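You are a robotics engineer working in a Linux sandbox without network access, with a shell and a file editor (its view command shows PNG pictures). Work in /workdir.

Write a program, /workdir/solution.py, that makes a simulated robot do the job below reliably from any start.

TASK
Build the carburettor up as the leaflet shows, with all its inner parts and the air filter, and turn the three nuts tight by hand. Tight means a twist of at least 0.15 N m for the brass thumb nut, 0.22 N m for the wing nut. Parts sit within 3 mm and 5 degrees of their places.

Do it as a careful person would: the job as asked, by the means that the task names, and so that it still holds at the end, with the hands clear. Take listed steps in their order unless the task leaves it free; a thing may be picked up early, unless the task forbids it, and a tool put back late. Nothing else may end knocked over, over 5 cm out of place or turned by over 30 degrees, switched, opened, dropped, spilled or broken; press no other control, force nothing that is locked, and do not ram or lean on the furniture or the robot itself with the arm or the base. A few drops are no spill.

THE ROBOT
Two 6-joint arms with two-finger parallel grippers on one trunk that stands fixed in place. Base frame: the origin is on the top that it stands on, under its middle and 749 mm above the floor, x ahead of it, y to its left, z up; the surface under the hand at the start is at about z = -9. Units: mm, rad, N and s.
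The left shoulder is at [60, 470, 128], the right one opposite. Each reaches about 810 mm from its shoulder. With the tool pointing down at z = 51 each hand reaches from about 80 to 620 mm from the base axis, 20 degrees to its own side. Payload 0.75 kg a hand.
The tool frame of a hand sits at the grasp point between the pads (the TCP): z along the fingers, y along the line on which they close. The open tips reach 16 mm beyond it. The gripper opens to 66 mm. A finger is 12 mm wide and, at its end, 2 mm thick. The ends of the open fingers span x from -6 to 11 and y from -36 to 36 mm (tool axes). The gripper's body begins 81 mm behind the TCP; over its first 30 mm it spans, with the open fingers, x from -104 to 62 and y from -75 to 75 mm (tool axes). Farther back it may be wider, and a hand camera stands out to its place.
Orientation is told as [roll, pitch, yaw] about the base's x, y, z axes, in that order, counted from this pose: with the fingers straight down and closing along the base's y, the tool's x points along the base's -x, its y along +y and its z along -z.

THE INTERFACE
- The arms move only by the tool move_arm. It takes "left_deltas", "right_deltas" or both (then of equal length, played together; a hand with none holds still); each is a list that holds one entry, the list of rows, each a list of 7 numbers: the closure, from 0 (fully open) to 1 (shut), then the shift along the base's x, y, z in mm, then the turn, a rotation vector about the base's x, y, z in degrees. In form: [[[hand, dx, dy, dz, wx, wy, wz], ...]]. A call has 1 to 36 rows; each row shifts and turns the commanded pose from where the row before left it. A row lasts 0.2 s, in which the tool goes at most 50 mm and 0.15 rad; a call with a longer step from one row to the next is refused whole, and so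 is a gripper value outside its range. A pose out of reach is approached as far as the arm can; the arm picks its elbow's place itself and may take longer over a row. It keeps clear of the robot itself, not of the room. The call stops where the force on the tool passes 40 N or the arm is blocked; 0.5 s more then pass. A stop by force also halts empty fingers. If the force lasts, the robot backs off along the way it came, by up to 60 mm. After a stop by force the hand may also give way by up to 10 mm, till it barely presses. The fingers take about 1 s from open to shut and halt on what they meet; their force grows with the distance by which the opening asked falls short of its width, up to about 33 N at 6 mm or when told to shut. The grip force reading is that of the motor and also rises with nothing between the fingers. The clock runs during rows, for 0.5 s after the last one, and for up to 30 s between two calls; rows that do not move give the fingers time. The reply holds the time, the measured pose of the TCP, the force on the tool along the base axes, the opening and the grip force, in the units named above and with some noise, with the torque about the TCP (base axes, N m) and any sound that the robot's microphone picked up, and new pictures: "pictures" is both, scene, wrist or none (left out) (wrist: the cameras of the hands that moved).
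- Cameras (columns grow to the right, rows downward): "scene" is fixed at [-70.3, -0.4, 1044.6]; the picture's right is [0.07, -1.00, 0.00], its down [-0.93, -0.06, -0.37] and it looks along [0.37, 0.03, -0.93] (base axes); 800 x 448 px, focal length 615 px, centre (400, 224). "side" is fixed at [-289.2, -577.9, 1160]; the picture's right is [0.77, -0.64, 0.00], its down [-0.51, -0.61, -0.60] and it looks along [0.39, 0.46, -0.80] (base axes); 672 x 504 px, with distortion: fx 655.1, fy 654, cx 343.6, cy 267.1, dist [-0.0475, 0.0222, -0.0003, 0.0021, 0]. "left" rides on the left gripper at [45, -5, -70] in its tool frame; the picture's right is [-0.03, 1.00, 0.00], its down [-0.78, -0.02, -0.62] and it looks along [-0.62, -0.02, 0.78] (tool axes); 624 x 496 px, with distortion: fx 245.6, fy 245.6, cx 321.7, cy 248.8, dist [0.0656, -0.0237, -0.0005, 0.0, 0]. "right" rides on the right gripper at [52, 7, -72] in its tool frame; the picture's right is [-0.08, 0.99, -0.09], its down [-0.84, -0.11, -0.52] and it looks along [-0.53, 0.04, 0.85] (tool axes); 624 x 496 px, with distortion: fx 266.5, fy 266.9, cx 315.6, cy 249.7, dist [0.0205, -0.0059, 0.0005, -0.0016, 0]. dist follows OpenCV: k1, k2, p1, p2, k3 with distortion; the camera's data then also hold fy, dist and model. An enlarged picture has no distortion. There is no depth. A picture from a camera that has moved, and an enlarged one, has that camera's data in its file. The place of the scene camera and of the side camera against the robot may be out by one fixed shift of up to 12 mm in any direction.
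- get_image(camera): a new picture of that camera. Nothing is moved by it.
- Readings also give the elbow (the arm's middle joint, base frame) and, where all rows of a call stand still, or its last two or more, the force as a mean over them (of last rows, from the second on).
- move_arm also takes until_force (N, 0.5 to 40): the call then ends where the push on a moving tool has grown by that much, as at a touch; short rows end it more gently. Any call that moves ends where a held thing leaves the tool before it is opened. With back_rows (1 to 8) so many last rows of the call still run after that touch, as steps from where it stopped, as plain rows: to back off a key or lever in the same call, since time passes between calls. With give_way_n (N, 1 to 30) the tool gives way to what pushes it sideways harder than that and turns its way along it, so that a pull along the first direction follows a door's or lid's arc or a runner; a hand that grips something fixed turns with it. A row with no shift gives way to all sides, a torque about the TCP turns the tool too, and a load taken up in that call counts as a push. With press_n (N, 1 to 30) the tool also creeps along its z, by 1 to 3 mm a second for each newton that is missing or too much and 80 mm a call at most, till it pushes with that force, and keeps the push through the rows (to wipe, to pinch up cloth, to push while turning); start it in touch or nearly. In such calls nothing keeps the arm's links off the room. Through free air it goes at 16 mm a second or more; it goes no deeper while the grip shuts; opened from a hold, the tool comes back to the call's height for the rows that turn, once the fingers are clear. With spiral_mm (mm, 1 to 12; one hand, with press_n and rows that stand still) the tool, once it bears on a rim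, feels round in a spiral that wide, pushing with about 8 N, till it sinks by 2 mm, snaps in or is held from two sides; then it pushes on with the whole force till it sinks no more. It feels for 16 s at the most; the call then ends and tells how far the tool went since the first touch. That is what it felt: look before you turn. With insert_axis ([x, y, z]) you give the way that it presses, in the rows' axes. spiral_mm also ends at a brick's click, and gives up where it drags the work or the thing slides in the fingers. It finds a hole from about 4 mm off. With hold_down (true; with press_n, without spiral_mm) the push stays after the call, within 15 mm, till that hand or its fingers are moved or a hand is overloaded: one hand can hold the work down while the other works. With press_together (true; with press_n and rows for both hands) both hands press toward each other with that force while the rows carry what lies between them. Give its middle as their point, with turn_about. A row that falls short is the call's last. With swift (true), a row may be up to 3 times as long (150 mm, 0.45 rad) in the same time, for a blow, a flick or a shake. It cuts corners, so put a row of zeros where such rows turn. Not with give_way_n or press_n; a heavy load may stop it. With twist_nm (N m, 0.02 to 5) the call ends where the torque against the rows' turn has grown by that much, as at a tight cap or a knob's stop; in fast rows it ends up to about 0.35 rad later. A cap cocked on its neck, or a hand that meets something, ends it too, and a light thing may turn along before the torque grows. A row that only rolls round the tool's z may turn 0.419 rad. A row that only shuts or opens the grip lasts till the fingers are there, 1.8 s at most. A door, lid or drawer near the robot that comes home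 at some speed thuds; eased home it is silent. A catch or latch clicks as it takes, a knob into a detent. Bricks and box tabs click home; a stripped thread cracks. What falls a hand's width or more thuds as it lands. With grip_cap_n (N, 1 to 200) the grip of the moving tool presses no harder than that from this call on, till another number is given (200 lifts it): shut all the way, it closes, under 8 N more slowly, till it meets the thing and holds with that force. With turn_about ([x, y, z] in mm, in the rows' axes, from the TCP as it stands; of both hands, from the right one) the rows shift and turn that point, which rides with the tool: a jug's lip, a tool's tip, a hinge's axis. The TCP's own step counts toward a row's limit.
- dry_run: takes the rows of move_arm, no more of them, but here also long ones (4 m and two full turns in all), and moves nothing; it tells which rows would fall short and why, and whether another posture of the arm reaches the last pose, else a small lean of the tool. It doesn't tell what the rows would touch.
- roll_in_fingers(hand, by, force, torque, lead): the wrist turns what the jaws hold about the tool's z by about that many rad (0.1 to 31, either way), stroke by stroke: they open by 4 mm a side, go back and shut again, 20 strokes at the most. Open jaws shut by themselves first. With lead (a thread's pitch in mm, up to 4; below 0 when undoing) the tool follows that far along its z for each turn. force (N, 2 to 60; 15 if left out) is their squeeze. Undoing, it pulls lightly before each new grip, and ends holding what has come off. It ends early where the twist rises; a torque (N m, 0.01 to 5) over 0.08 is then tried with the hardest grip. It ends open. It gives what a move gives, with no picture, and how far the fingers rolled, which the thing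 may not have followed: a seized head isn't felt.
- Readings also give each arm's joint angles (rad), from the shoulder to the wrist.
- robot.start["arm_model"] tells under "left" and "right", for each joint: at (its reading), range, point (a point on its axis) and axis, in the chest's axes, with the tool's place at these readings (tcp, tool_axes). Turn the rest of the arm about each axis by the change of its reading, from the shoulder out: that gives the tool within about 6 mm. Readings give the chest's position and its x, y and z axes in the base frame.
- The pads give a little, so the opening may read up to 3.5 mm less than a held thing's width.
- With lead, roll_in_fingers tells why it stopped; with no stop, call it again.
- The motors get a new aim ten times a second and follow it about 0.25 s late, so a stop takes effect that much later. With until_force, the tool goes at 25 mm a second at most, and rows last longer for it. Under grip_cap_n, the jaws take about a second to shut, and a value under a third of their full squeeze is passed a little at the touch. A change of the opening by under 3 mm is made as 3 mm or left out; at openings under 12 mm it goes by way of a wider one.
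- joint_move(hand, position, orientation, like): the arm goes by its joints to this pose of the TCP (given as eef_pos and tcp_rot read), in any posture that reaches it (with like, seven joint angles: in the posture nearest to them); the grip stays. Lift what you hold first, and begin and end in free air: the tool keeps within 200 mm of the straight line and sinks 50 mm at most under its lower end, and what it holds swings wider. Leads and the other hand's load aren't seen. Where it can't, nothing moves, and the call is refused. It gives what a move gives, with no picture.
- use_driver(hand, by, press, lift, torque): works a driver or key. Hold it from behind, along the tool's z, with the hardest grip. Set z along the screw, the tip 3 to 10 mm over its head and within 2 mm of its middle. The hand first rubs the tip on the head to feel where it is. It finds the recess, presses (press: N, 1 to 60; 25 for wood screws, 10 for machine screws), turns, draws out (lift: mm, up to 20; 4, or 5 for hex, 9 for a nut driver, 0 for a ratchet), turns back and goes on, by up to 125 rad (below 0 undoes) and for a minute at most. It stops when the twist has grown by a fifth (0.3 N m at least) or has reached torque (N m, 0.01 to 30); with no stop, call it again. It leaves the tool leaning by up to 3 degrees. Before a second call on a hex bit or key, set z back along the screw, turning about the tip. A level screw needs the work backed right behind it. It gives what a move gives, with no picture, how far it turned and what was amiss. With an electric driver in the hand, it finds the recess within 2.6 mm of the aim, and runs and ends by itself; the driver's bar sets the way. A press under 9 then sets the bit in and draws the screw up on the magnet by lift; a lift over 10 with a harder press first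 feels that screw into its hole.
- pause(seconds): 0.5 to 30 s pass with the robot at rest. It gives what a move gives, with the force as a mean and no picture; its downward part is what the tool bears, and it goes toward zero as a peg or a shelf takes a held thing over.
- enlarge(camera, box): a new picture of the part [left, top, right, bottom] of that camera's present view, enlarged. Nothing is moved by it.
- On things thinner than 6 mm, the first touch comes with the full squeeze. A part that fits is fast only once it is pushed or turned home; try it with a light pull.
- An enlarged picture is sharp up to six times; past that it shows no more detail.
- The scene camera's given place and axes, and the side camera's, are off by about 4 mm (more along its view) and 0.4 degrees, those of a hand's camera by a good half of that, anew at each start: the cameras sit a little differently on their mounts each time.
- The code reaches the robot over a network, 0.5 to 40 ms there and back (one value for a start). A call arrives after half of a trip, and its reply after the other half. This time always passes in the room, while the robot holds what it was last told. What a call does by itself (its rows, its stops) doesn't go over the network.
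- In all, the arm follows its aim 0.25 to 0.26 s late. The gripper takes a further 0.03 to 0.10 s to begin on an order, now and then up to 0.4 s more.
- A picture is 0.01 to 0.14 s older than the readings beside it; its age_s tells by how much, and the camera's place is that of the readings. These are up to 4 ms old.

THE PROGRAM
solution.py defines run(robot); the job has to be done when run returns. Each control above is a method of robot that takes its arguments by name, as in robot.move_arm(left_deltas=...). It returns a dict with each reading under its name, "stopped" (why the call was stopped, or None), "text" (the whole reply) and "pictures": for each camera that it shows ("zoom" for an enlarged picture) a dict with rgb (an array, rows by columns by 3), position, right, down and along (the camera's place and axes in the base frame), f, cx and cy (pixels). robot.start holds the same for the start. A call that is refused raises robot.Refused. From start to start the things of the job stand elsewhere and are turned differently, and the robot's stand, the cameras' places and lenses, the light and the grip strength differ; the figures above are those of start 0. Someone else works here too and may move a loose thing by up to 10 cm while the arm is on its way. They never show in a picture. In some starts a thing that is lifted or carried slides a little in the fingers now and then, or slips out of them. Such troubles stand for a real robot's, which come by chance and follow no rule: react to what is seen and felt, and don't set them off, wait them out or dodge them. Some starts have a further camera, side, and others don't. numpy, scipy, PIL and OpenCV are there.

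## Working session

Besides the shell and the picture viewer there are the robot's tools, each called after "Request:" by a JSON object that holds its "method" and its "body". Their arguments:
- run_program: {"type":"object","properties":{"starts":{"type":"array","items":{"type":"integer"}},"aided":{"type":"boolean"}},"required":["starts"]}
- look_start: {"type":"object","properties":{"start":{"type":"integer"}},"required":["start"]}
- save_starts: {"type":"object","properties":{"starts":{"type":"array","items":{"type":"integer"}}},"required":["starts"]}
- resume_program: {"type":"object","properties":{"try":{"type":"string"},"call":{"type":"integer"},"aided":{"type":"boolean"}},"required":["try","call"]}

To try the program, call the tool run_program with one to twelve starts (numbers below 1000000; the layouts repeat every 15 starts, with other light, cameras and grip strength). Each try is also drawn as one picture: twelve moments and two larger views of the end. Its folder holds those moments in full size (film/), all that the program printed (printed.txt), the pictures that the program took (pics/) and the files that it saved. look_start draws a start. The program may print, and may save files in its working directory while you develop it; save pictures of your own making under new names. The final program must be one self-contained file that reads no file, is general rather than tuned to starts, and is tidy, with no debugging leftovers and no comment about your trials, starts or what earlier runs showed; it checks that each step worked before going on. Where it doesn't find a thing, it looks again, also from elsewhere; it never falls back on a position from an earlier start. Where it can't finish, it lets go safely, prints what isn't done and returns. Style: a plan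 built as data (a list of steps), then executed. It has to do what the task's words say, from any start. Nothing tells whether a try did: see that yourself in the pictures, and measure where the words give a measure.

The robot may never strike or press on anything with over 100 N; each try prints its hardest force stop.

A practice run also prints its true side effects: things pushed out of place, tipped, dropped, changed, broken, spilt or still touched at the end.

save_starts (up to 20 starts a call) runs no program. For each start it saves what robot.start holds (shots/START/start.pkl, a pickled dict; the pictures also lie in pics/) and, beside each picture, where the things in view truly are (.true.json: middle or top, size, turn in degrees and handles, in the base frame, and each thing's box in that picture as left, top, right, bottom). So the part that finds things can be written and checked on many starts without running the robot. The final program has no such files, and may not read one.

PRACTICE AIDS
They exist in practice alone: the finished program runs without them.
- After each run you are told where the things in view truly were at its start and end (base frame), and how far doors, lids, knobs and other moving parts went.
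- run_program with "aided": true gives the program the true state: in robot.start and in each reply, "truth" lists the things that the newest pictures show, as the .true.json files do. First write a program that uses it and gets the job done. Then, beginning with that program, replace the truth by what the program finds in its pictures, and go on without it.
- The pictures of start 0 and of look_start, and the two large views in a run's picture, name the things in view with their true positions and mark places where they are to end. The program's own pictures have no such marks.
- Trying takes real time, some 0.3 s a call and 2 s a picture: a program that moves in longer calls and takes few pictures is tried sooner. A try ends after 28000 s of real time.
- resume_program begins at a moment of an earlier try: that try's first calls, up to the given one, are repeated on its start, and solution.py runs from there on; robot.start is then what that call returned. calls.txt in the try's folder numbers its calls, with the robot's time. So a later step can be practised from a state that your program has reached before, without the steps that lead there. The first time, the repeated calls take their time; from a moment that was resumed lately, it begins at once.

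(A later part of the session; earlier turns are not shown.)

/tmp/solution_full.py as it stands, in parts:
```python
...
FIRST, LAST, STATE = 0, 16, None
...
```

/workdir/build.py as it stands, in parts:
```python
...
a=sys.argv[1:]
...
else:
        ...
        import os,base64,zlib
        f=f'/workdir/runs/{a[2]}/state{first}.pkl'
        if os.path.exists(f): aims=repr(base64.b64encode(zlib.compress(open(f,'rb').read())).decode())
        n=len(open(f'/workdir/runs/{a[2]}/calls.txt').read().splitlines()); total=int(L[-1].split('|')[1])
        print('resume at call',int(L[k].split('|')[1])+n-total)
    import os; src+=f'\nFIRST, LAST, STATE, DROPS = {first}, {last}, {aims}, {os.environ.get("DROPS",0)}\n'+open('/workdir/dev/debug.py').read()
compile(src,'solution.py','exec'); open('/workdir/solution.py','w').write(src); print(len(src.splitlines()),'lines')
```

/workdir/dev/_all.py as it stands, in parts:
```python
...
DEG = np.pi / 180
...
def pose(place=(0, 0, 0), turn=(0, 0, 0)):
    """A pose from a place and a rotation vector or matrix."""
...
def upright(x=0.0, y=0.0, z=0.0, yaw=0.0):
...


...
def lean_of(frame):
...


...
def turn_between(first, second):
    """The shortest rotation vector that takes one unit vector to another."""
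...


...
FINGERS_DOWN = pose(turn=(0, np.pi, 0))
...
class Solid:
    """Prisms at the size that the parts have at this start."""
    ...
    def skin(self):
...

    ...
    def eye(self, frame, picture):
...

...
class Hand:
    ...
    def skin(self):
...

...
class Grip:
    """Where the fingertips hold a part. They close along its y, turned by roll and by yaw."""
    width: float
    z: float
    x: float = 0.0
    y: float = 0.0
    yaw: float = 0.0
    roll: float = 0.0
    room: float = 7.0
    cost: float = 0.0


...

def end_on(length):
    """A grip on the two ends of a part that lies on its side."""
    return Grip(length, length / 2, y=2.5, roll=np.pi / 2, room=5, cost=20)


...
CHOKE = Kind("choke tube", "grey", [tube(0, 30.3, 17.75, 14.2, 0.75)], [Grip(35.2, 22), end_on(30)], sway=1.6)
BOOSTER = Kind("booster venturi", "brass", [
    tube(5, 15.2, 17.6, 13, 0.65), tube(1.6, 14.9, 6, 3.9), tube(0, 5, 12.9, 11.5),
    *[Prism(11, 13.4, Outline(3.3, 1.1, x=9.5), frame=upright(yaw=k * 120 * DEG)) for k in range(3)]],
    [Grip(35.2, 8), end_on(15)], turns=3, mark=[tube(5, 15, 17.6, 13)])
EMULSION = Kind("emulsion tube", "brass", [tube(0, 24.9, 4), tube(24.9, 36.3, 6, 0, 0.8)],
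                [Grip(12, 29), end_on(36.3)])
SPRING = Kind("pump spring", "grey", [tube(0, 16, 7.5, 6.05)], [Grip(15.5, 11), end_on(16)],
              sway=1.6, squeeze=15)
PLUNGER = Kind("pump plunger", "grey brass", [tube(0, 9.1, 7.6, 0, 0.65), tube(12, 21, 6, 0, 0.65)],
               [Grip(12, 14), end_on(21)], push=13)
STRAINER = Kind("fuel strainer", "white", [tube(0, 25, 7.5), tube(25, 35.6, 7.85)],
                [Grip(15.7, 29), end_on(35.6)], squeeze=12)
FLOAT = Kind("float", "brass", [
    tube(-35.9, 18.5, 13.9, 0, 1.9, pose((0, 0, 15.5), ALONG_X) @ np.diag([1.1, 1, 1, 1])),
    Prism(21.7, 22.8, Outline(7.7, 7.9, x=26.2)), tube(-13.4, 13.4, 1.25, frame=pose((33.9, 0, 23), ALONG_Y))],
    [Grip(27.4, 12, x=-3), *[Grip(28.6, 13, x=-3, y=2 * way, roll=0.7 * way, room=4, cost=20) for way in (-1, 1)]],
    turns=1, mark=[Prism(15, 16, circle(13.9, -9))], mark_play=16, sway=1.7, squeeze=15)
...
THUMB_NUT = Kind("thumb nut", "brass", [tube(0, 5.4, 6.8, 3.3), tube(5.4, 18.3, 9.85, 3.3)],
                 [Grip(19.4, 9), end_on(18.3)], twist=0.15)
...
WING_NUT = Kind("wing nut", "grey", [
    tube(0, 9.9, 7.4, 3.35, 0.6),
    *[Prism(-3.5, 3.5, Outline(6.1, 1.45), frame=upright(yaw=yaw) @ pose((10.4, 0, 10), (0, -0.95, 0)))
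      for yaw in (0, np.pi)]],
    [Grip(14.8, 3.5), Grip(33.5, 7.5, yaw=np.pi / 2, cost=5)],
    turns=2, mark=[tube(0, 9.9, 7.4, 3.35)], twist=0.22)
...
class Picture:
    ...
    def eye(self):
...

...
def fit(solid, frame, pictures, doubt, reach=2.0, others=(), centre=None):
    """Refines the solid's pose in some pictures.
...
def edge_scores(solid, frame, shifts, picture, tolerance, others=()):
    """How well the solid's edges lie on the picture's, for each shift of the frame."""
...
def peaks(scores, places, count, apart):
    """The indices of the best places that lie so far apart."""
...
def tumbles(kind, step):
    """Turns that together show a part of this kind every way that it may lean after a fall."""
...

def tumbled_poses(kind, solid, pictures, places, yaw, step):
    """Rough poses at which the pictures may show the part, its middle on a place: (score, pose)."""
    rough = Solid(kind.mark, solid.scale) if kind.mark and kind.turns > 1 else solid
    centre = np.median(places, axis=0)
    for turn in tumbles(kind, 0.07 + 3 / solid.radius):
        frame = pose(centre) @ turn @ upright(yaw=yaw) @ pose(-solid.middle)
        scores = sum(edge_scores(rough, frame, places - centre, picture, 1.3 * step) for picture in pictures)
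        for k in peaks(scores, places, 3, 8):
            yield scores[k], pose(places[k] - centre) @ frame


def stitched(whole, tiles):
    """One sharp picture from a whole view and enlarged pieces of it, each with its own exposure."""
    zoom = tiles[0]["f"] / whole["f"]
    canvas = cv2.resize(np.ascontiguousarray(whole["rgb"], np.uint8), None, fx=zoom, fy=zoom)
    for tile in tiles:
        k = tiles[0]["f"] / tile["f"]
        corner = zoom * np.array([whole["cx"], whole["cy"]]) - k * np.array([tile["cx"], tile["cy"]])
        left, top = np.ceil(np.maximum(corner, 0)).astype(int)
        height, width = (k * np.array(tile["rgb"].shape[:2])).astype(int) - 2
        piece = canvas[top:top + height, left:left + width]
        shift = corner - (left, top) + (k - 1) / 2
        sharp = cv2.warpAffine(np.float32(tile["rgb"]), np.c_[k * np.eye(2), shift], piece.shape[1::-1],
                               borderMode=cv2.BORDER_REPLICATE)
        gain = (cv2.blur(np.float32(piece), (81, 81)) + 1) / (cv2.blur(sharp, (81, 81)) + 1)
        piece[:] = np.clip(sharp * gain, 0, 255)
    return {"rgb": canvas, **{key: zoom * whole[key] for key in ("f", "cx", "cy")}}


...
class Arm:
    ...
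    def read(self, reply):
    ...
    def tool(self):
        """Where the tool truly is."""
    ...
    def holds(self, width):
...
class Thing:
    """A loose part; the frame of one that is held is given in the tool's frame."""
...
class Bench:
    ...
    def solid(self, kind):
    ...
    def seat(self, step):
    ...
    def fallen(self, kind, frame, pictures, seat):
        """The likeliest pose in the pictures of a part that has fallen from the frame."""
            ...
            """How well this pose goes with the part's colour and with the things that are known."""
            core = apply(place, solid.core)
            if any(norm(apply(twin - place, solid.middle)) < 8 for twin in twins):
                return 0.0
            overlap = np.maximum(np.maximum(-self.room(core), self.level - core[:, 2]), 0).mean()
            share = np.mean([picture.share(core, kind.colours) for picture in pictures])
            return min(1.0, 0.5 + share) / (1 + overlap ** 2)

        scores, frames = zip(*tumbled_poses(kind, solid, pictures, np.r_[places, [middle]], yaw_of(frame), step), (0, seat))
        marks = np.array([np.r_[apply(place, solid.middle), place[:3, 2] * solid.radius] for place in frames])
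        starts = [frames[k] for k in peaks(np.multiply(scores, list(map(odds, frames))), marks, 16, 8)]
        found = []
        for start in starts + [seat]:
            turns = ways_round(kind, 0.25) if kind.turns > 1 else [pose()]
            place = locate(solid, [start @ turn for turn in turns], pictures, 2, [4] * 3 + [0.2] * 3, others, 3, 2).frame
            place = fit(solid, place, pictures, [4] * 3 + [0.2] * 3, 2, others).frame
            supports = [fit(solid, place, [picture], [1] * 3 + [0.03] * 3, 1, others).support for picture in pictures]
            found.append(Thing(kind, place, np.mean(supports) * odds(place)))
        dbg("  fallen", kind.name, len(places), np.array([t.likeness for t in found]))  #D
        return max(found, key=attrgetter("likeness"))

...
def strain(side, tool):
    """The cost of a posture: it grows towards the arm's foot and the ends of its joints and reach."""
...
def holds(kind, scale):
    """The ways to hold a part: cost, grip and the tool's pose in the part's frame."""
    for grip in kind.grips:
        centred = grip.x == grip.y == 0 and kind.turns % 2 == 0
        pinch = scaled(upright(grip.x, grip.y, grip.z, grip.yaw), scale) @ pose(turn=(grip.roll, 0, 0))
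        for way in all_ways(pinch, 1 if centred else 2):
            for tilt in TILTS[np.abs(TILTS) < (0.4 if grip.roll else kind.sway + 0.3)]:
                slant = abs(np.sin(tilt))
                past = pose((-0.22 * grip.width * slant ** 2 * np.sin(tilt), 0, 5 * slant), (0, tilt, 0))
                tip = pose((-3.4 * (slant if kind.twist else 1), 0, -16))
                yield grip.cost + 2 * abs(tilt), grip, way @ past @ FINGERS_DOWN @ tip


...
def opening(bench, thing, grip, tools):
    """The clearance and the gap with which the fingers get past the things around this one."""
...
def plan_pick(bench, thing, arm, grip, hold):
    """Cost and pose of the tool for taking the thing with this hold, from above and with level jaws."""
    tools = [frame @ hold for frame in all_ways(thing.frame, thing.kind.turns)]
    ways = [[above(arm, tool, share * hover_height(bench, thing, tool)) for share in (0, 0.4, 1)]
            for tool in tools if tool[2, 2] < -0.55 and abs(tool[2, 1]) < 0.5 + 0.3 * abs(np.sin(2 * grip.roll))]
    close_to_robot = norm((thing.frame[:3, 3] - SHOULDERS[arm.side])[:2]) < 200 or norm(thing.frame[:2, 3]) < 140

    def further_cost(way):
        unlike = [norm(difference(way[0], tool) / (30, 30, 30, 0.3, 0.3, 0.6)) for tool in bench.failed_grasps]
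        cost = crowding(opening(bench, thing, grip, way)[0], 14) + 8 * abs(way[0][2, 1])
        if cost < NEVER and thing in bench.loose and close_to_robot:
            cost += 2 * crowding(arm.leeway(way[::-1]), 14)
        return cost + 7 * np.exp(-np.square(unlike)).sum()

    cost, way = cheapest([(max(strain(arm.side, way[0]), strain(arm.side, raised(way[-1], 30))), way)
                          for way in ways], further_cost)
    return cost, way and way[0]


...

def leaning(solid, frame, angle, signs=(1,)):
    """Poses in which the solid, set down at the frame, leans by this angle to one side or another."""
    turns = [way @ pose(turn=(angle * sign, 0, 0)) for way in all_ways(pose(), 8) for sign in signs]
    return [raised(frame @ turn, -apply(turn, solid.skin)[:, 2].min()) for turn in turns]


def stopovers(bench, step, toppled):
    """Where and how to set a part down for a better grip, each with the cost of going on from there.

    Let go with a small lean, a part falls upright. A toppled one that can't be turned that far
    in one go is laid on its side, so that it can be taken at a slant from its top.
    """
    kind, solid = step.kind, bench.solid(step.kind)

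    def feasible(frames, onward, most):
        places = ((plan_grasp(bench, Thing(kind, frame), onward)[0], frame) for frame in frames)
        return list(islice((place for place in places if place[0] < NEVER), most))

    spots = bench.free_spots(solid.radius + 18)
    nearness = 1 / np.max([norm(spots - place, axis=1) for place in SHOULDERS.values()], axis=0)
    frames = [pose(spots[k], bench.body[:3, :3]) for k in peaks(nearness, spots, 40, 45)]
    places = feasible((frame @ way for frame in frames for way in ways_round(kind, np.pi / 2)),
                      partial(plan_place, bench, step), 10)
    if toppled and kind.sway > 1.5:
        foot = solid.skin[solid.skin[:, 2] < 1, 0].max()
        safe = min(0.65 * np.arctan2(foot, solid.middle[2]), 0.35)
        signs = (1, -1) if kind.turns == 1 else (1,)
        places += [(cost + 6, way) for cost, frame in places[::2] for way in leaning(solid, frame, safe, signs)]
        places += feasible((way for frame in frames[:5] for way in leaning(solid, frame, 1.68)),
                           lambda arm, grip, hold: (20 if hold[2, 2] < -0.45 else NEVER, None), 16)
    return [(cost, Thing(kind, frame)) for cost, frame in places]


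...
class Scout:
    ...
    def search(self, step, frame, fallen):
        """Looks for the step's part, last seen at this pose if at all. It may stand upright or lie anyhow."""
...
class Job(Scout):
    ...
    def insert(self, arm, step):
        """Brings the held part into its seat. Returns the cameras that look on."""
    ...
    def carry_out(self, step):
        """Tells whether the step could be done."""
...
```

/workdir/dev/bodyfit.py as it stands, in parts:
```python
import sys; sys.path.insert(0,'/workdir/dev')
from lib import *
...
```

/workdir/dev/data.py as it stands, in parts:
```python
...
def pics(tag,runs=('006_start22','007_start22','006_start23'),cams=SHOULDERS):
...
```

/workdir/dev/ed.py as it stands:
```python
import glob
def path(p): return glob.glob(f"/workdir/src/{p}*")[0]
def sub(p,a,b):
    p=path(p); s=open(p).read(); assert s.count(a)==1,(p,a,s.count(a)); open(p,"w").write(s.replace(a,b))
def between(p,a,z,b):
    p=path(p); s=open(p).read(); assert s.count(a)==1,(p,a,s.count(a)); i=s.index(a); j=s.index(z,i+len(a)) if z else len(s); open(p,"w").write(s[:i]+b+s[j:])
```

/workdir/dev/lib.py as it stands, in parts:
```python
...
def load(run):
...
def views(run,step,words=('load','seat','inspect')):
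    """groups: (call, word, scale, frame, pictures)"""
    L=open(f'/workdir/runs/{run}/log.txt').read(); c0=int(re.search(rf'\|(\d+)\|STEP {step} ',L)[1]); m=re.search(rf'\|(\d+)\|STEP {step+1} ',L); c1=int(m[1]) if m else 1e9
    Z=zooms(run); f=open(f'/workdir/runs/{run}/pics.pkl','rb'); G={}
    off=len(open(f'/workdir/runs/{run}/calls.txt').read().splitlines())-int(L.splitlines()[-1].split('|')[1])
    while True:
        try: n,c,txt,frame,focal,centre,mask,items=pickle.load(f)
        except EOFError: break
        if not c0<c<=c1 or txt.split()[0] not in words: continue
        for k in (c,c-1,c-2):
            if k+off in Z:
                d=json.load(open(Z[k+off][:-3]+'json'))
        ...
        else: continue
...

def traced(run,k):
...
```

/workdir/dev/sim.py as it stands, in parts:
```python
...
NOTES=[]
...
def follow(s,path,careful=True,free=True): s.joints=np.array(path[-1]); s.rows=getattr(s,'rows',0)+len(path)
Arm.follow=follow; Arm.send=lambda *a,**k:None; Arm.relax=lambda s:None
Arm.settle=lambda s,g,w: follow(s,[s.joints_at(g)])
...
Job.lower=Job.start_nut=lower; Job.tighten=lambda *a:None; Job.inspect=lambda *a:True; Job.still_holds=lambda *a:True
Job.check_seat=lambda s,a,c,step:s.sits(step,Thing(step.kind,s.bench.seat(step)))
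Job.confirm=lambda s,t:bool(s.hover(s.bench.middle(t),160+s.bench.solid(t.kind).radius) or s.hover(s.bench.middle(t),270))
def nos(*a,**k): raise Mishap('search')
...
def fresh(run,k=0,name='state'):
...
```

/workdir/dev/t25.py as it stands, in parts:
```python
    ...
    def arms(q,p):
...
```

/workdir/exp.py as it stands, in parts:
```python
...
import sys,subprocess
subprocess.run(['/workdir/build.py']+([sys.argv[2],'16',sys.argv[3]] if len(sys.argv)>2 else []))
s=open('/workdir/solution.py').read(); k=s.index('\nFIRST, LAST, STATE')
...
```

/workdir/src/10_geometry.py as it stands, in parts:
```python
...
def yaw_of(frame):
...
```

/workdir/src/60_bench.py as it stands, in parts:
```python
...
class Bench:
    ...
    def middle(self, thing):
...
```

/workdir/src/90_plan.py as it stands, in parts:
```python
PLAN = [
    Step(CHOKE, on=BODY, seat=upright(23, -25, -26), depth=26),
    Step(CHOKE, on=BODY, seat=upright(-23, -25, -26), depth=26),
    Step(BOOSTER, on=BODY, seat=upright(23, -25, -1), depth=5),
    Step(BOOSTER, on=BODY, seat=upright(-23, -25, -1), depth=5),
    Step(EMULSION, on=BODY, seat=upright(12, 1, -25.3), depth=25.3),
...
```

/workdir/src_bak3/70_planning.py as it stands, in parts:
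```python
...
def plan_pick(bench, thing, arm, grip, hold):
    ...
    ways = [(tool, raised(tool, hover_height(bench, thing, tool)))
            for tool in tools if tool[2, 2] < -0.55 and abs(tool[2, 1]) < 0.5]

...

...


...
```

```bash
cd /workdir && cat > /tmp/e.py <<'EOF'
import sys; sys.path.insert(0,'/workdir/dev')
from ed import *
sub('25','They close along its y, turned by roll and by yaw."""','They close along its y, turned by roll or pitch, and by yaw."""')
sub('25','    roll: float = 0.0\n','    roll: float = 0.0\n    pitch: float = 0.0\n')
sub('25','[Grip(27.4, 12, x=-3), *[Grip(28.6, 13, x=-3, y=2 * way, roll=0.7 * way, room=4, cost=20) for way in (-1, 1)]],','[Grip(27.4, 12, x=-3), *[Grip(54.4, 5, x=-8.7, yaw=np.pi / 2, pitch=way, room=5, cost=20) for way in (-1, 1)]],')
sub('70','pose(turn=(grip.roll, 0, 0))','pose(turn=(grip.roll, grip.pitch, 0))')
sub('70','(0.4 if grip.roll else kind.sway + 0.3)','(0.2 if grip.pitch else 0.4 if grip.roll else kind.sway + 0.3)')
sub('70','abs(tool[2, 1]) < 0.5 + 0.3 * abs(np.sin(2 * grip.roll))]','abs(tool[2, 1]) < 0.5]')
sub('60','for start in starts + [seat]:','for start in starts + [seat, frame]:')
EOF
python /tmp/e.py
sed -i 's/Job.check_seat=lambda s,a,c,step:/Job.check_seat=lambda s,a,c,step,g=0:/; s/Job.confirm=lambda s,t:/Job.line_up=lambda *a:None; Job.confirm=lambda s,st,t:/' dev/sim.py
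cat > /tmp/f.py <<'EOF'
import sys; sys.path.insert(0,'/workdir/dev')
from sim import *
import sim
b,step,frame,P=traced('030_start148',1)
t=b.fallen(step.kind,frame,P,b.seat(step)); print(t.likeness,lean_of(t.frame)/DEG)
b2,_,frame2,P2=traced('030_start148',2); t2=b2.fallen(step.kind,frame2,P2,b.seat(step)); print(t2.likeness,lean_of(t2.frame)/DEG)
b=fresh('030_start148',1,'trace'); b.loose.append(Thing(FLOAT,t.frame,2))
job=Job.__new__(Job); job.bench=b; job.robot=None; job.last_seen=None; job.has_fallen=False; t0=time.time()
print(job.carry_out(step),NOTES,time.time()-t0)
EOF
(timeout 550 python /tmp/f.py 2>&1 | tail -8) & (timeout 550 python dev/sim.py 14 1 r3 2>&1 | tail -8); wait
```

```text
    cameras = self.insert(arm, step)
  File "/workdir/dev/_all.py", line 2164, in insert
    arm.roll(-WRIST_END - arm.joints[5])
    ~~~~~~~~^^^^^^^^^^^^^^^^^^^^^^^^^^^^
  File "/workdir/dev/_all.py", line 1170, in roll
    return -self.tool[:3, 2] @ reply[self.side + "_ft_torque"]
                               ~~~~~^^^^^^^^^^^^^^^^^^^^^^^^^^
TypeError: 'NoneType' object is not subscriptable
```

```bash
cd /workdir; pgrep -af python; grep -n "pitch" src/*.py | cut -c1-170; grep -n "seat, frame\]" src/60_bench.py; sed -i 's/^Arm.follow=follow;/Arm.follow=follow; Arm.roll=lambda *a,**k:0;/' dev/sim.py; cat > /tmp/f.py <<'EOF'
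import sys; sys.path.insert(0,'/workdir/dev')
from sim import *
b,step,frame,P=traced('030_start148',1)
t=b.fallen(step.kind,frame,P,b.seat(step)); print(t.likeness,lean_of(t.frame)/DEG,flush=True)
pickle.dump(t.frame,open('/tmp/fl.pkl','wb'))
b=fresh('030_start148',1,'trace'); T=Thing(FLOAT,t.frame,2); b.loose.append(T)
print('level',b.level,b.middle(T))
for c,g,h in holds(FLOAT,b.scale):
    if g.pitch:
        tool=T.frame@h
        print(g.pitch,'lean',round(lean_of(tool@FINGERS_DOWN)/DEG),round(lean_of(h@FINGERS_DOWN)/DEG),[ (round(strain(a.side,tool),1),round(plan_pick(b,T,a,g,h)[0],1)) for a in b.arms.values()], opening(b,T,g,[tool]),flush=True)
t0=time.time(); pl=stopovers(b,step,False); print(len(pl),time.time()-t0,flush=True)
EOF
timeout 200 python /tmp/f.py 2>&1 | tail -20
```

```text
src/25_parts.py:11:    """Where the fingertips hold a part. They close along its y, turned by roll or pitch, and by yaw."""
src/25_parts.py:18:    pitch: float = 0.0
src/25_parts.py:74:    [Grip(27.4, 12, x=-3), *[Grip(54.4, 5, x=-8.7, yaw=np.pi / 2, pitch=way, room=5, cost=20) for way in (-1, 1)]],
src/70_planning.py:62:        pinch = scaled(upright(grip.x, grip.y, grip.z, grip.yaw), scale) @ pose(turn=(grip.roll, grip.pitch, 0))
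src/70_planning.py:64:            for tilt in TILTS[np.abs(TILTS) < (0.2 if grip.pitch else 0.4 if grip.roll else kind.sway + 0.3)]:
252:        for start in starts + [seat, frame]:
```

```bash
cd /workdir && cat > /tmp/f.py <<'EOF'
import sys; sys.path.insert(0,'/workdir/dev')
from sim import *
_,step,frame,P=traced('030_start148',2)
b=fresh('030_start148',1,'trace'); T=Thing(FLOAT,frame,2); b.loose.append(T)
print('level',b.level,b.middle(T),lean_of(frame)/DEG,yaw_of(frame)/DEG,flush=True)
for c,g,h in holds(FLOAT,b.scale):
    if g.pitch:
        tool=T.frame@h
        print(g.pitch,'lean',round(lean_of(tool@FINGERS_DOWN)/DEG),round(lean_of(h@FINGERS_DOWN)/DEG),[ (float(round(strain(a.side,tool),1)),float(round(plan_pick(b,T,a,g,h)[0],1))) for a in b.arms.values()], np.array(opening(b,T,g,[tool])),flush=True)
job=Job.__new__(Job); job.bench=b; job.robot=None; job.last_seen=None; job.has_fallen=False; t0=time.time()
print(job.carry_out(step),NOTES,time.time()-t0)
EOF
(timeout 300 python /tmp/f.py > /tmp/f.out 2>&1) & (timeout 400 python dev/sim.py 14 1 r3 > /tmp/s.out 2>&1); wait; tail -20 /tmp/f.out; tail -8 /tmp/s.out; grep -n "def yaw_of" -A6 src/10_geometry.py
```

```text
level -3.774048903040139 [330.03  66.56  10.56] 91.72200843673056 25.707925942625806
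-1 lean 34 57 [(inf, inf), (0.3, inf)] [-11.24  62.93]
-1 lean 24 67 [(1.3, inf), (1.1, inf)] [-8.56 62.93]
-1 lean 44 47 [(inf, inf), (0.3, inf)] [-16.33  62.93]
-1 lean 34 57 [(inf, inf), (0.2, inf)] [-13.18  62.93]
-1 lean 44 47 [(inf, inf), (0.3, inf)] [-14.44  62.93]
-1 lean 24 67 [(inf, inf), (1.2, inf)] [-8.17 62.93]
1 lean 149 57 [(inf, inf), (inf, inf)] [-586.26   62.93]
1 lean 139 47 [(inf, inf), (inf, inf)] [-579.65   62.93]
1 lean 159 67 [(inf, inf), (inf, inf)] [-578.46   62.93]
1 lean 149 57 [(inf, inf), (inf, inf)] [-510.9    62.93]
1 lean 159 67 [(inf, inf), (inf, inf)] [-526.04   62.93]
1 lean 139 47 [(inf, inf), (inf, inf)] [-483.64   62.93]
Trouble: no hand can bring the float to its seat.
Trouble: search.
False ['plan float inf', 'plan float inf'] 2.8044703006744385
14 [156. 163.] -128 46s 1667 lllllrrrrr | 8: tilt 36 h 0.0 | 11: tilt 44 h 0.0 | 12: plan thumb nut inf; put down at [240.04 41.06 24.19] lean 0.0 hand 20.0 | 13: plan thumb nut inf; put down at [265. -0. 23.84] lean 0.0 hand 0.0
1 [200. 115.] -103 34s 1376 lllllrrrrr | 8: tilt 36 h 0.0 | 11: tilt 28 h 0.0 | 13: plan thumb nut inf; put down at [307.99 -3.7 19.65] lean 0.0 hand 20.0
r3 [247. -40.] -82 27s 1321 lllllrrrrr | 16: plan wing nut inf; put down at [398.51 -49.75 12.76] lean 0.0 hand 36.0
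68:def yaw_of(frame):
69-    return np.arctan2(-frame[0, 1], frame[1, 1])
70-
71-
72-def lean_of(frame):
73-    return np.arccos(np.clip(frame[2, 2], -1, 1))
74-
```

```bash
cd /workdir && cat > /tmp/e.py <<'EOF'
import sys; sys.path.insert(0,'/workdir/dev')
from ed import *
sub('25','''def end_on(length):
    """A grip on the two ends of a part that lies on its side."""
    return Grip(length, length / 2, y=2.5, roll=np.pi / 2, room=5, cost=20)''','''def end_on(length, side=1):
    """A grip on the top and the foot of a part that lies on its side."""
    return Grip(length, length / 2, y=2.5 * side, roll=side * np.pi / 2, room=5, cost=20)''')
sub('25','''    [Grip(27.4, 12, x=-3), *[Grip(54.4, 5, x=-8.7, yaw=np.pi / 2, pitch=way, room=5, cost=20) for way in (-1, 1)]],''',
'''    [Grip(27.4, 12, x=-3), end_on(30.6), end_on(30.6, -1),
     *[Grip(54.4, 5, x=-8.7, yaw=np.pi / 2, pitch=side, room=5, cost=20) for side in (-1, 1)]],''')
sub('70','leaning(solid, frame, 1.68))','leaning(solid, frame, 1.68, signs))')
sub('70','def leaning(solid, frame, angle, signs=(1,)):','def leaning(solid, frame, angle, signs):')
sub('60','''        scores, frames = zip(*tumbled_poses(kind, solid, pictures, np.r_[places, [middle]], yaw_of(frame), step), (0, seat))
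''','''        yaw = yaw_of(pose(turn=turn_between(frame[:3, 2], np.eye(3)[2])) @ frame)
        scores, frames = zip(*tumbled_poses(kind, solid, pictures, np.r_[places, [middle]], yaw, step), (0, seat))
''')
between('35','def tumbled_poses(','def stitched(','''def tumbled_poses(kind, solid, pictures, places, yaw, step):
    """Rough poses at which the pictures may show the part, its middle on a place: (score, pose).

    A first round with coarse turns only sorts out the unlikely places.
    """
    rough = Solid(kind.mark, solid.scale) if kind.mark and kind.turns > 1 else solid

    def rounds(coarseness):
        centre = np.median(places, axis=0)
        for turn in tumbles(kind, coarseness * (0.07 + 3 / solid.radius)):
            frame = pose(centre) @ turn @ upright(yaw=yaw) @ pose(-solid.middle)
            yield pose(-centre) @ frame, sum(edge_scores(rough, frame, places - centre, picture, 1.3 * step)
                                             for picture in pictures)

    if kind.turns == 1:
        places = places[np.argsort(-np.max([scores for _, scores in rounds(2.5)], axis=0))[:800]]
    for frame, scores in rounds(1):
        for k in peaks(scores, places, 3, 8):
            yield scores[k], pose(places[k]) @ frame


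''')
EOF
python /tmp/e.py; cat > /tmp/g.py <<'EOF'
import sys; sys.path.insert(0,'/workdir/dev')
from lib import *
for f in sorted(glob.glob('/workdir/runs/*/tracepics*.pkl'),reverse=True):
    run=f.split('/')[-2]; k=int(re.search(r'pics(\d+)',f)[1])
    i=pickle.load(open(f,'rb'))[0]
    if PLAN[i].kind.turns!=1: continue
    try: b,step,frame,P=traced(run,k)
    except Exception as e: print(run,k,'x',e); continue
    L=open(f'/workdir/runs/{run}/log.txt').read(); old=re.search(r'trace (.*)',L[L.index(f'TRACE {k} '):])[1]
    t0=time.time(); t=b.fallen(step.kind,frame,P,b.seat(step)); print(run,k,step.kind.name,round(t.likeness,2),b.middle(t),round(lean_of(t.frame)/DEG),f'{time.time()-t0:.0f}s | old',old,flush=True)
EOF
(timeout 300 python /tmp/f.py > /tmp/f.out 2>&1) & (timeout 550 python /tmp/g.py > /tmp/g.out 2>&1); wait; tail -1 /tmp/f.out; tail -20 /tmp/g.out
```

```text
False ['plan float inf', 'plan float 62.2 left [-0.92 0.61 -0.21 -0.18 1.23 1.82] tilt', 'put down at [112.49 55.66 29.25] lean 96.3 hand 11.8'] 8.21504545211792
030_start148 1 float 0.74 [330.03  66.55  10.56] 92 114s | old 0.74 [330.03 66.56 10.56] lean 92
029_start139 2 gasket 0.86 [280.28  67.56  73.96] 2 17s | old 0.85 [280.31 67.65 72.21] lean 3
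029_start139 1 gasket 0.86 [278.88  68.17  72.31] 3 17s | old 0.86 [278.84 68.17 72.35] lean 3
025_start8 12 top cover 0.13 [ 220.61 -326.34   36.8 ] 26 16s | old 0.13 [ 217.22 -327.44 48.58] lean 22
025_start8 11 top cover 0.71 [ 200.9  -307.17   29.4 ] 0 17s | old 0.70 [ 200.87 -307.17 29.43] lean 0
025_start8 10 gasket 0.9 [ 241.28 -125.13    5.17] 0 16s | old 0.90 [ 241.27 -125.15 5.22] lean 0
025_start14 9 gasket 0.91 [-75.66 119.46  -3.59] 1 11s | old 0.76 [-75.66 119.47 -3.58] lean 1
025_start12 19 gasket 0.91 [256.73  36.67  75.29] 20 14s | old 0.91 [256.84 36.65 75.14] lean 20
025_start10 74 top cover 0.09 [394.23 390.28  46.93] 28 16s | old 0.09 [393.89 389.97 46.42] lean 28
025_start10 73 top cover 0.27 [249.34  91.8  113.62] 13 19s | old 0.21 [241.98 90.73 102.66] lean 3
025_start10 72 top cover 0.19 [239.1   90.05  93.05] 1 21s | old 0.20 [240.17 91.39 96.01] lean 3
025_start10 71 top cover 0.18 [240.03  92.43  97.25] 2 21s | old 0.18 [239.75 92.11 97.21] lean 2
025_start10 70 top cover 0.1 [235.87  88.66 100.41] 6 20s | old 0.03 [ 88.27 168.75 51.12] lean 20
025_start10 69 top cover 0.04 [ 460.33 -109.34   32.53] 11 17s | old 0.04 [ 457.81 -106. 29.76] lean 15
025_start10 68 top cover 0.04 [427.14 -54.22  31.65] 14 19s | old 0.04 [428.48 -52.66 33.73] lean 20
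025_start10 67 top cover 0.27 [238.99  92.38  95.6 ] 1 23s | old 0.27 [239. 92.37 95.6 ] lean 1
025_start10 66 top cover 0.02 [ 509.99 -154.63   45.33] 29 16s | old 0.02 [ 532.62 -151.24 35.43] lean 16
025_start10 65 top cover 0.01 [ 500.01 -235.45   42.87] 27 14s | old 0.01 [ 510.5 -232.81 48.37] lean 25
025_start10 64 top cover 0.01 [ 549.48 -194.87   38.85] 28 14s | old 0.01 [ 549.99 -205.74 51.14] lean 29
025_start10 63 top cover 0.02 [ 109.71 -276.91   47.71] 27 14s | old 0.02 [ 112.86 -277.91 43.74] lean 20
```

```bash
cd /workdir && ./build.py 9 9 029_start148
```

```text
resume at call 493
2512 lines
```

Request:
{"method": "resume_program", "body": {"try": "029_start148", "call": 493, "aided": true}}

```text
start 148: the program ran to its end; ended at 1250 s after 194 calls; force stops 0; side effects: none; picture: runs/031_start148/film.png
truly, at the start (base frame, mm): brass emulsion tube middle [240.0, 201.0, 18.0], turned -92.0 degrees; brass emulsion tube middle [238.0, 166.0, 18.0], turned -92.0 degrees; pump spring middle [237.0, 129.0, 8.0], turned -92.0 degrees; pump plunger middle [235.0, 92.0, 10.0], turned -92.0 degrees; fuel strainer middle [289.0, 322.0, 14.0], turned -107.0 degrees; grey choke tube middle [398.0, -16.0, 11.0], turned -82.0 degrees; grey choke tube middle [320.0, 136.0, 11.0], turned -91.0 degrees; booster venturi middle [181.0, 221.0, 3.0], turned -63.0 degrees; booster venturi middle [314.0, 267.0, 3.0], turned -119.0 degrees; brass float middle [424.0, 69.0, 11.0], turned -123.0 degrees; green gasket middle [245.0, -239.0, 8.0], turned -92.0 degrees; top cover middle [247.0, -410.0, 33.0], turned -98.0 degrees; filter element middle [419.0, 197.0, 15.0], turned -98.0 degrees; filter lid middle [426.0, -153.0,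 4.0], turned -93.0 degrees; brass thumb nut middle [369.0, -353.0, 5.0], turned -111.0 degrees; brass thumb nut middle [435.0, -305.0, 5.0], turned -64.0 degrees
truly, at the end (base frame, mm): brass emulsion tube middle [284.0, -44.0, 59.0], turned 118.0 degrees; brass emulsion tube middle [283.0, -67.0, 59.0], turned 11.0 degrees; pump plunger middle [272.0, -107.0, 67.0], turned -58.0 degrees; fuel strainer middle [276.0, -3.0, 58.0], turned -166.0 degrees; grey choke tube middle [259.0, -32.0, 56.0], turned -133.0 degrees; grey choke tube middle [257.0, -77.0, 56.0], turned -63.0 degrees; booster venturi middle [257.0, -77.0, 73.0], turned 146.0 degrees; booster venturi middle [258.0, -32.0, 73.0], turned -93.0 degrees; brass float middle [79.0, -19.0, 9.0], turned 50.0 degrees; green gasket middle [245.0, -239.0, 8.0], turned -92.0 degrees; top cover middle [247.0, -410.0, 33.0], turned -98.0 degrees; filter element middle [419.0, 197.0, 15.0], turned -98.0 degrees; filter lid middle [426.0, -153.0, 4.0], turned -93.0 degrees; brass thumb nut middle [369.0, -353.0, 5.0], turned -111.0 degrees; brass thumb nut middle [435.0, -305.0, 5.0], turned -64.0 degrees; wing nut middle [226.0, 330.0, 4.0], turned -126.0 degrees
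Trouble: the float is not where it was.
Trouble: no hand can bring the float to its seat.
Trouble: no hand can bring the float to its seat.
Not done: float, gasket, top cover, thumb nut, thumb nut, filter element, filter lid, wing nut.
```

```bash
cd /workdir && W=200 ./lg 031_start148 1 | head -60
```

```text
5|STEP 9 float t=0 cpu=0
5|  plan float 10.51 left [-0.71 0.74 -0.43 -0.35 1.24 1.55] tilt 19.00
7|  pic 1 inspect float 0.86 [ 1.63 1.15 -2.58 -0.82 0.69 -0.08]
10|  pic 2 inspect float 0.02 [ 3.12 1.99 0.08 -0.03 0.07 1.19]
10|MISHAP the float is not where it was
12|  pic 3 search [(0.43)] [[348. 55. -4.] [455. 178. -4.]]
14|  pic 4 confirm float 0.52 [330.45 65.27 -4.39]
32|  TRACE 1 cpu=3
32|  fallen float 17049 [0.72 0.5 0.72 0.5 0.73 0.46 0.46 0.37 0.44 0.72 0.48 0.48 0.57 0.39 0.3 0.48 0.2 0.47]
32|  pic 7 trace 0.73 [331.37 64.34 10.34] lean 91
32|  plan float inf
32|  plan float 62.05 left [-0.91 0.61 -0.2 -0.18 1.22 1.78] tilt 10.03
34|  pic 8 inspect float 0.68 [ 0.48 -0.09 0.2 -0.43 -0.27 0.14]
37|  pic 9 inspect float 0.74 [ 0.42 0.2 -0. -0.06 -0.17 0.04]
43|  shut 29.40 of 29.77
44|  put down at [112.38 55.36 29.03] lean 96.26 hand 11.59
71|  TRACE 2 cpu=141
71|  fallen float 12656 [0.71 0.71 0.25 0.71 0.54 0.46 0.27 0.47 0.4 0.44 0.27 0.38 0.43 0.25 0.4 0.44 0. 0.71]
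71|  pic 12 trace 0.71 [110.22 54.9 9.55] lean 88
82|  plan float inf
93|  plan float 65.25 right [ 1.43 0.62 -0.22 0.13 1.04 -0.96] tilt 10.11
96|  pic 13 inspect float 0.78 [ 0.35 0.47 1.84 -1.83 1.97 -1.31]
100|  pic 14 inspect float 0.74 [-0.18 0.29 0.27 -0.41 0.19 -0. ]
106|  shut 29.40 of 29.77
107|  put down at [ 87.64 -131.78 30.24] lean 96.26 hand 11.67
132|  TRACE 3 cpu=256
132|  fallen float 14221 [0.74 0.54 0.74 0.59 0.48 0.56 0.46 0.59 0.74 0.59 0.7 0.3 0.43 0.36 0.48 0.34 0. 0.74]
132|  pic 17 trace 0.74 [ 90.73 -127.84 9.96] lean 89
132|  plan float inf
132|  plan float 39.68 right [ 1.83 0.1 0.89 -1.31 0.67 -0.92] tilt 41.89
134|  pic 18 inspect float 0.76 [-1.13 -0.03 0.34 -0.23 0.27 0.19]
137|  pic 19 inspect float 0.77 [-0.42 0.08 -0.19 -0.15 0.24 0.05]
145|  shut 52.50 of 52.93
146|  put down at [ 99.99 -55.03 20.97] lean 20.05 hand 26.63
173|  TRACE 4 cpu=369
173|  fallen float 12684 [0.73 0.73 0.73 0.61 0.62 0.73 0.59 0.62 0.49 0.5 0.62 0.59 0.46 0.62 0.27 0.3 0. 0.08]
173|  pic 22 trace 0.73 [ 82.93 -22.02 10.16] lean 89
173|  plan float inf
173|  plan float inf
173|MISHAP no hand can bring the float to its seat
193|  TRACE 5 cpu=470
193|  fallen float 11508 [0.74 0.65 0.58 0.59 0.57 0.4 0.57 0.46 0.31 0.45 0.32 0.45 0.27 0.74 0.28 0.41 0. 0.74]
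193|  pic 25 trace 0.74 [ 83.48 -21.81 10.76] lean 90
193|  plan float inf
193|  plan float inf
193|MISHAP no hand can bring the float to its seat
194|RESULT 8 left
194|END t=1250 cpu=565
```

```bash
cd /workdir && cat > /tmp/e.py <<'EOF'
import sys; sys.path.insert(0,'/workdir/dev')
from ed import *
sub('70','foot = solid.skin[solid.skin[:, 2] < 1, 0].max()','foot = solid.skin[solid.skin[:, 2] < 1, 1].max()')
EOF
python /tmp/e.py; cat > /tmp/f.py <<'EOF'
import sys; sys.path.insert(0,'/workdir/dev')
from sim import *
for kind in CHOKE,BOOSTER,EMULSION,SPRING,PLUNGER,STRAINER,FLOAT,THUMB_NUT,WING_NUT:
    for sc in .94,.97,1:
        s=Solid(kind.prisms,sc); print(kind.name,[round(float(min(0.65*np.arctan2(s.skin[s.skin[:,2]<1,a].max(),s.middle[2]),.35)/DEG),1) for a in (0,1)],end=' ')
    print()
_,step,frame,P=traced('031_start148',3)
b=fresh('031_start148',3,'trace'); T=Thing(FLOAT,frame,2); 
F=fit(b.solid(FLOAT),frame,P,[4]*3+[.2]*3,6); F=fit(b.solid(FLOAT),F.frame,P,[4]*3+[.2]*3,3); T.frame=F.frame; b.loose.append(T)
print(F.support,b.middle(T),lean_of(T.frame)/DEG)
job=Job.__new__(Job); job.bench=b; job.robot=None; job.last_seen=None; job.has_fallen=False; t0=time.time()
print(job.carry_out(step),NOTES,time.time()-t0)
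EOF
timeout 300 python /tmp/f.py > /tmp/f.out 2>&1; cat /tmp/f.out; python sh.py 031_start148 0.8 3 18-22
```

```text
choke tube [20.1, 20.1] choke tube [20.1, 20.1] choke tube [20.1, 20.1] 
booster venturi [20.1, 20.1] booster venturi [20.1, 20.1] booster venturi [20.1, 20.1] 
emulsion tube [8.1, 8.0] emulsion tube [8.1, 8.0] emulsion tube [8.1, 8.0] 
pump spring [20.1, 20.1] pump spring [20.1, 20.1] pump spring [20.1, 20.1] 
pump plunger [20.1, 20.1] pump plunger [20.1, 20.1] pump plunger [20.1, 20.1] 
fuel strainer [14.9, 14.8] fuel strainer [14.9, 14.8] fuel strainer [14.9, 14.8] 
float [20.1, 9.7] float [20.1, 9.7] float [20.1, 9.7] 
thumb nut [20.1, 20.1] thumb nut [20.1, 20.1] thumb nut [20.1, 20.1] 
wing nut [20.1, 20.1] wing nut [20.1, 20.1] wing nut [20.1, 20.1] 
0.6929563051335732 [  90.73 -127.83    9.96] 89.19087166274385
Trouble: search.
Trouble: search.
False ['plan float inf', 'plan float 41.7 right [ 1.83 0.1 0.89 -1.31 0.67 -0.92] tilt', 'put down at [ 98.47 -55.84 20.68] lean 9.7 hand 37.6'] 8.495440244674683
```

View /workdir/v/a.png

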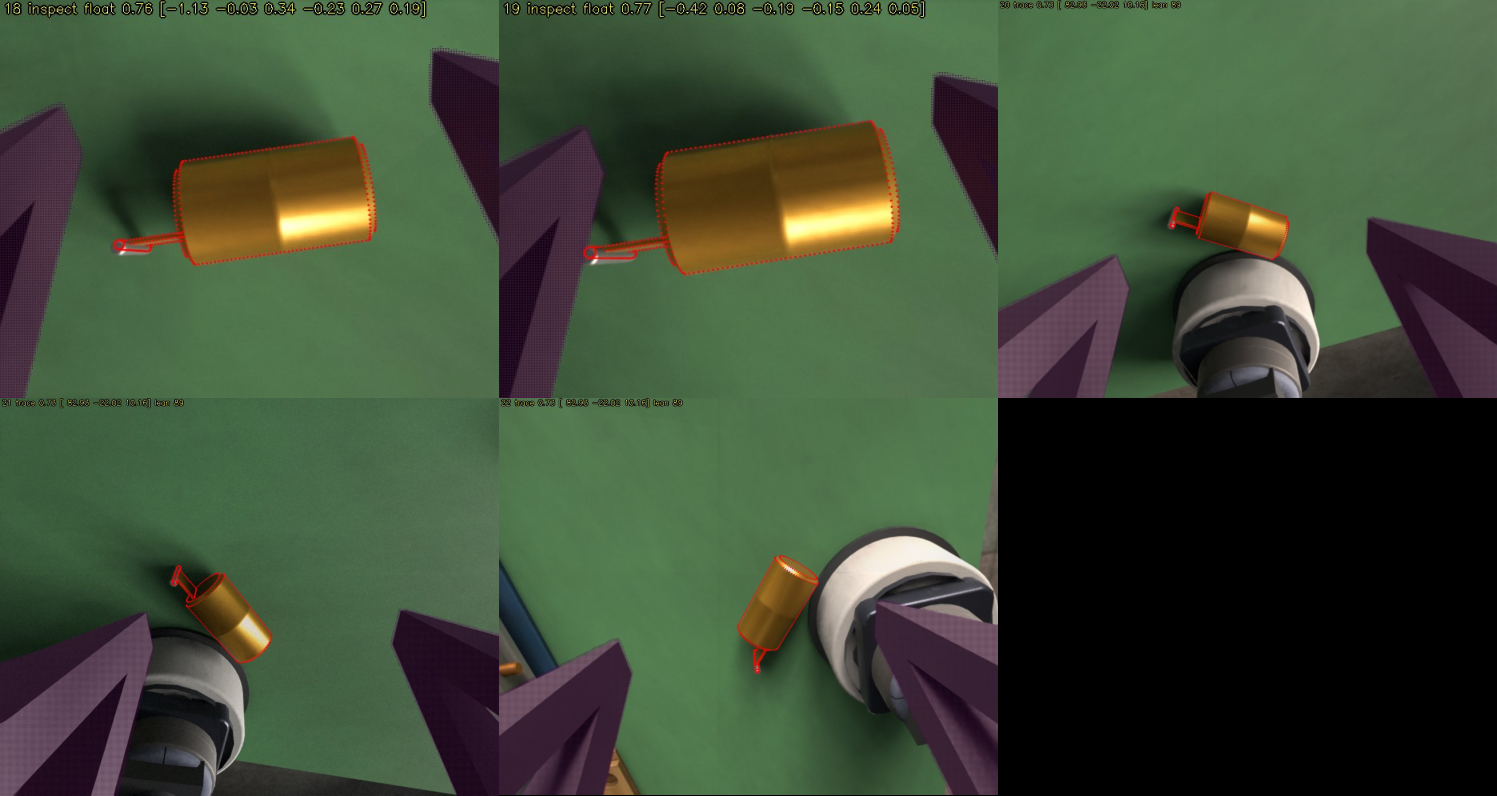

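```bash
cd /workdir && cat > /tmp/e.py <<'EOF'
import sys; sys.path.insert(0,'/workdir/dev')
from ed import *
sub('70','''        places += [(cost + 6, way) for cost, frame in places[::2] for way in leaning(solid, frame, safe, signs)]
''','''        places += [(cost + 8 * share, way) for cost, frame in places[::2] for share in (0.5, 1)
                   for way in leaning(solid, frame, share * safe, signs)]
''')
EOF
python /tmp/e.py; timeout 300 python /tmp/f.py 2>&1 | tail -1; ./build.py 9 9 029_start148
```

```text
False ['plan float inf', 'plan float 43.7 right [ 1.83 0.1 0.89 -1.31 0.67 -0.92] tilt', 'put down at [ 98.47 -55.84 20.68] lean 9.7 hand 37.6'] 8.788110971450806
resume at call 493
2513 lines
```

Request:
{"method": "resume_program", "body": {"try": "029_start148", "call": 493, "aided": true}}

```text
start 148: the program ran to its end; ended at 1248 s after 194 calls; force stops 0; side effects: none; picture: runs/032_start148/film.png
truly, at the start (base frame, mm): brass emulsion tube middle [240.0, 201.0, 18.0], turned -92.0 degrees; brass emulsion tube middle [238.0, 166.0, 18.0], turned -92.0 degrees; pump spring middle [237.0, 129.0, 8.0], turned -92.0 degrees; pump plunger middle [235.0, 92.0, 10.0], turned -92.0 degrees; fuel strainer middle [289.0, 322.0, 14.0], turned -107.0 degrees; grey choke tube middle [398.0, -16.0, 11.0], turned -82.0 degrees; grey choke tube middle [320.0, 136.0, 11.0], turned -91.0 degrees; booster venturi middle [181.0, 221.0, 3.0], turned -63.0 degrees; booster venturi middle [314.0, 267.0, 3.0], turned -119.0 degrees; brass float middle [424.0, 69.0, 11.0], turned -123.0 degrees; green gasket middle [245.0, -239.0, 8.0], turned -92.0 degrees; top cover middle [247.0, -410.0, 33.0], turned -98.0 degrees;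 filter element middle [419.0, 197.0, 15.0], turned -98.0 degrees; filter lid middle [426.0, -153.0, 4.0], turned -93.0 degrees; brass thumb nut middle [369.0, -353.0, 5.0], turned -111.0 degrees; brass thumb nut middle [435.0, -305.0, 5.0], turned -64.0 degrees
truly, at the end (base frame, mm): brass emulsion tube middle [284.0, -44.0, 59.0], turned 118.0 degrees; brass emulsion tube middle [283.0, -67.0, 59.0], turned 11.0 degrees; pump plunger middle [272.0, -107.0, 67.0], turned -58.0 degrees; fuel strainer middle [276.0, -3.0, 58.0], turned -166.0 degrees; grey choke tube middle [259.0, -32.0, 56.0], turned -133.0 degrees; grey choke tube middle [257.0, -77.0, 56.0], turned -63.0 degrees; booster venturi middle [257.0, -77.0, 73.0], turned 146.0 degrees; booster venturi middle [258.0, -32.0, 73.0], turned -93.0 degrees; brass float middle [80.0, -21.0, 9.0], turned 43.0 degrees; green gasket middle [245.0, -239.0, 8.0], turned -92.0 degrees; top cover middle [247.0, -410.0, 33.0], turned -98.0 degrees; filter element middle [419.0, 197.0, 15.0], turned -98.0 degrees; filter lid middle [426.0, -153.0, 4.0], turned -93.0 degrees; brass thumb nut middle [369.0, -353.0, 5.0], turned -111.0 degrees; brass thumb nut middle [435.0, -305.0, 5.0], turned -64.0 degrees; wing nut middle [226.0, 330.0, 4.0], turned -126.0 degrees
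Trouble: the float is not where it was.
Trouble: no hand can bring the float to its seat.
Trouble: no hand can bring the float to its seat.
Not done: float, gasket, top cover, thumb nut, thumb nut, filter element, filter lid, wing nut.
```

```bash
cd /workdir && W=160 ./lg 032_start148 1 | grep -v fallen | head -60
```

```text
5|STEP 9 float t=0 cpu=0
5|  plan float 10.51 left [-0.71 0.74 -0.43 -0.35 1.24 1.55] tilt 19.00
7|  pic 1 inspect float 0.87 [-2.09 1.48 -2.7 -0.76 0.83 -0.7 ]
10|  pic 2 inspect float 0.03 [ 3.16 2.86 -0.88 0.37 -0.11 -1.24]
10|MISHAP the float is not where it was
12|  pic 3 search [(0.4)] [[328. 55. -4.]]
14|  pic 4 confirm float 0.52 [329.05 65.96 -4.22]
32|  TRACE 1 cpu=3
32|  pic 7 trace 0.73 [330.35 64.83 10.28] lean 92
32|  plan float inf
32|  plan float 62.13 left [-0.91 0.61 -0.2 -0.18 1.22 1.76] tilt 10.26
34|  pic 8 inspect float 0.67 [ 0.32 0.17 0.27 -0.38 -0.5 0.28]
37|  pic 9 inspect float 0.72 [ 0.45 0.01 0. -0.3 -0.12 0.06]
42|  shut 29.40 of 29.77
43|  put down at [112.22 56.16 29.1 ] lean 96.26 hand 11.67
70|  TRACE 2 cpu=125
70|  pic 12 trace 0.70 [109.35 55.31 10.06] lean 89
81|  plan float inf
92|  plan float 64.26 right [ 1.43 0.63 -0.24 0.14 1.06 -0.96] tilt 9.92
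95|  pic 13 inspect float 0.78 [ 0.43 0.62 1.11 -1.2 1.55 -1. ]
98|  pic 14 inspect float 0.74 [-0.15 0.01 -0.07 -0.17 -0.03 0.01]
106|  shut 29.40 of 29.77
107|  put down at [ 87.69 -131.24 29.85] lean 96.26 hand 11.78
133|  TRACE 3 cpu=236
133|  pic 17 trace 0.74 [ 90.27 -129.88 10.01] lean 89
133|  plan float inf
133|  plan float 43.66 right [ 1.83 0.09 0.9 -1.31 0.66 -0.93] tilt 41.56
135|  pic 18 inspect float 0.78 [-1.2 0.16 0.16 0.01 -0.31 0.15]
138|  pic 19 inspect float 0.77 [-0.29 -0.21 -0.04 0.11 0.67 0.14]
145|  shut 52.50 of 52.93
146|  put down at [100.58 -58.57 19.86] lean 9.65 hand 36.99
173|  TRACE 4 cpu=335
173|  pic 22 trace 0.73 [ 83.89 -22.98 10.07] lean 89
173|  plan float inf
173|  plan float inf
173|MISHAP no hand can bring the float to its seat
193|  TRACE 5 cpu=431
193|  pic 25 trace 0.71 [ 83.9 -22.73 10.39] lean 92
193|  plan float inf
193|  plan float inf
193|MISHAP no hand can bring the float to its seat
194|RESULT 8 left
194|END t=1248 cpu=529
```

```bash
cd /workdir && cat > /tmp/e.py <<'EOF'
import sys; sys.path.insert(0,'/workdir/dev')
from ed import *
sub('25','''     *[Grip(54.4, 5, x=-8.7, yaw=np.pi / 2, pitch=side, room=5, cost=20) for side in (-1, 1)]],''',
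'''     *[Grip(54.4, 10, -8.7, 8.5 * side, np.pi / 2, pitch=0.75 * side, room=5, cost=12) for side in (-1, 1)]],''')
sub('70','foot = solid.skin[solid.skin[:, 2] < 1, 1].max()','foot = solid.skin[solid.skin[:, 2] < solid.skin[:, 2].min() + 0.2, 1].max()')
s=open('/workdir/build.py').read()
s=s.replace("""        f=f'/workdir/runs/{a[2]}/state{first}.pkl'
""","""        f=f'/workdir/runs/{a[2]}/state{first}.pkl'
        if len(a)>3:
            import pickle; f=f'/workdir/runs/{a[2]}/trace{a[3]}.pkl'; k=[i for i,l in enumerate(L) if f'TRACE {a[3]} ' in l][0]
            seen=pickle.load(open(f'/workdir/runs/{a[2]}/tracepics{a[3]}.pkl','rb'))[1].tolist()
            src=src.replace("    steps = steps[FIRST:]  #D",f"    steps = steps[FIRST:]; job.last_seen, job.has_fallen = np.array({seen}), True  #D")
""")
open('/workdir/build.py','w').write(s)
EOF
python /tmp/e.py; sed -i 's/s.skin\[:,2\]<1,a/s.skin[:,2]<s.skin[:,2].min()+.2,a/; s/for a in (0,1)/for a in (1,)/' /tmp/f.py; timeout 300 python /tmp/f.py 2>&1 | tail -14; ./build.py 9 9 032_start148 3
```

```text
choke tube [20.1] choke tube [20.1] choke tube [20.1] 
booster venturi [20.1] booster venturi [20.1] booster venturi [20.1] 
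emulsion tube [8.0] emulsion tube [8.0] emulsion tube [8.0] 
pump spring [20.1] pump spring [20.1] pump spring [20.1] 
pump plunger [20.1] pump plunger [20.1] pump plunger [20.1] 
fuel strainer [14.8] fuel strainer [14.8] fuel strainer [14.8] 
float [3.3] float [3.3] float [3.3] 
thumb nut [20.1] thumb nut [20.1] thumb nut [20.1] 
wing nut [20.1] wing nut [20.1] wing nut [20.1] 
0.6929563051335732 [  90.73 -127.83    9.96] 89.19087166274385
True ['plan float 25.1 right [ 1.87 0.09 0.91 -1.38 0.73 2.3 ] tilt', 'tilt 43 h 21.0'] 0.2774770259857178
resume at call 626
2513 lines
```

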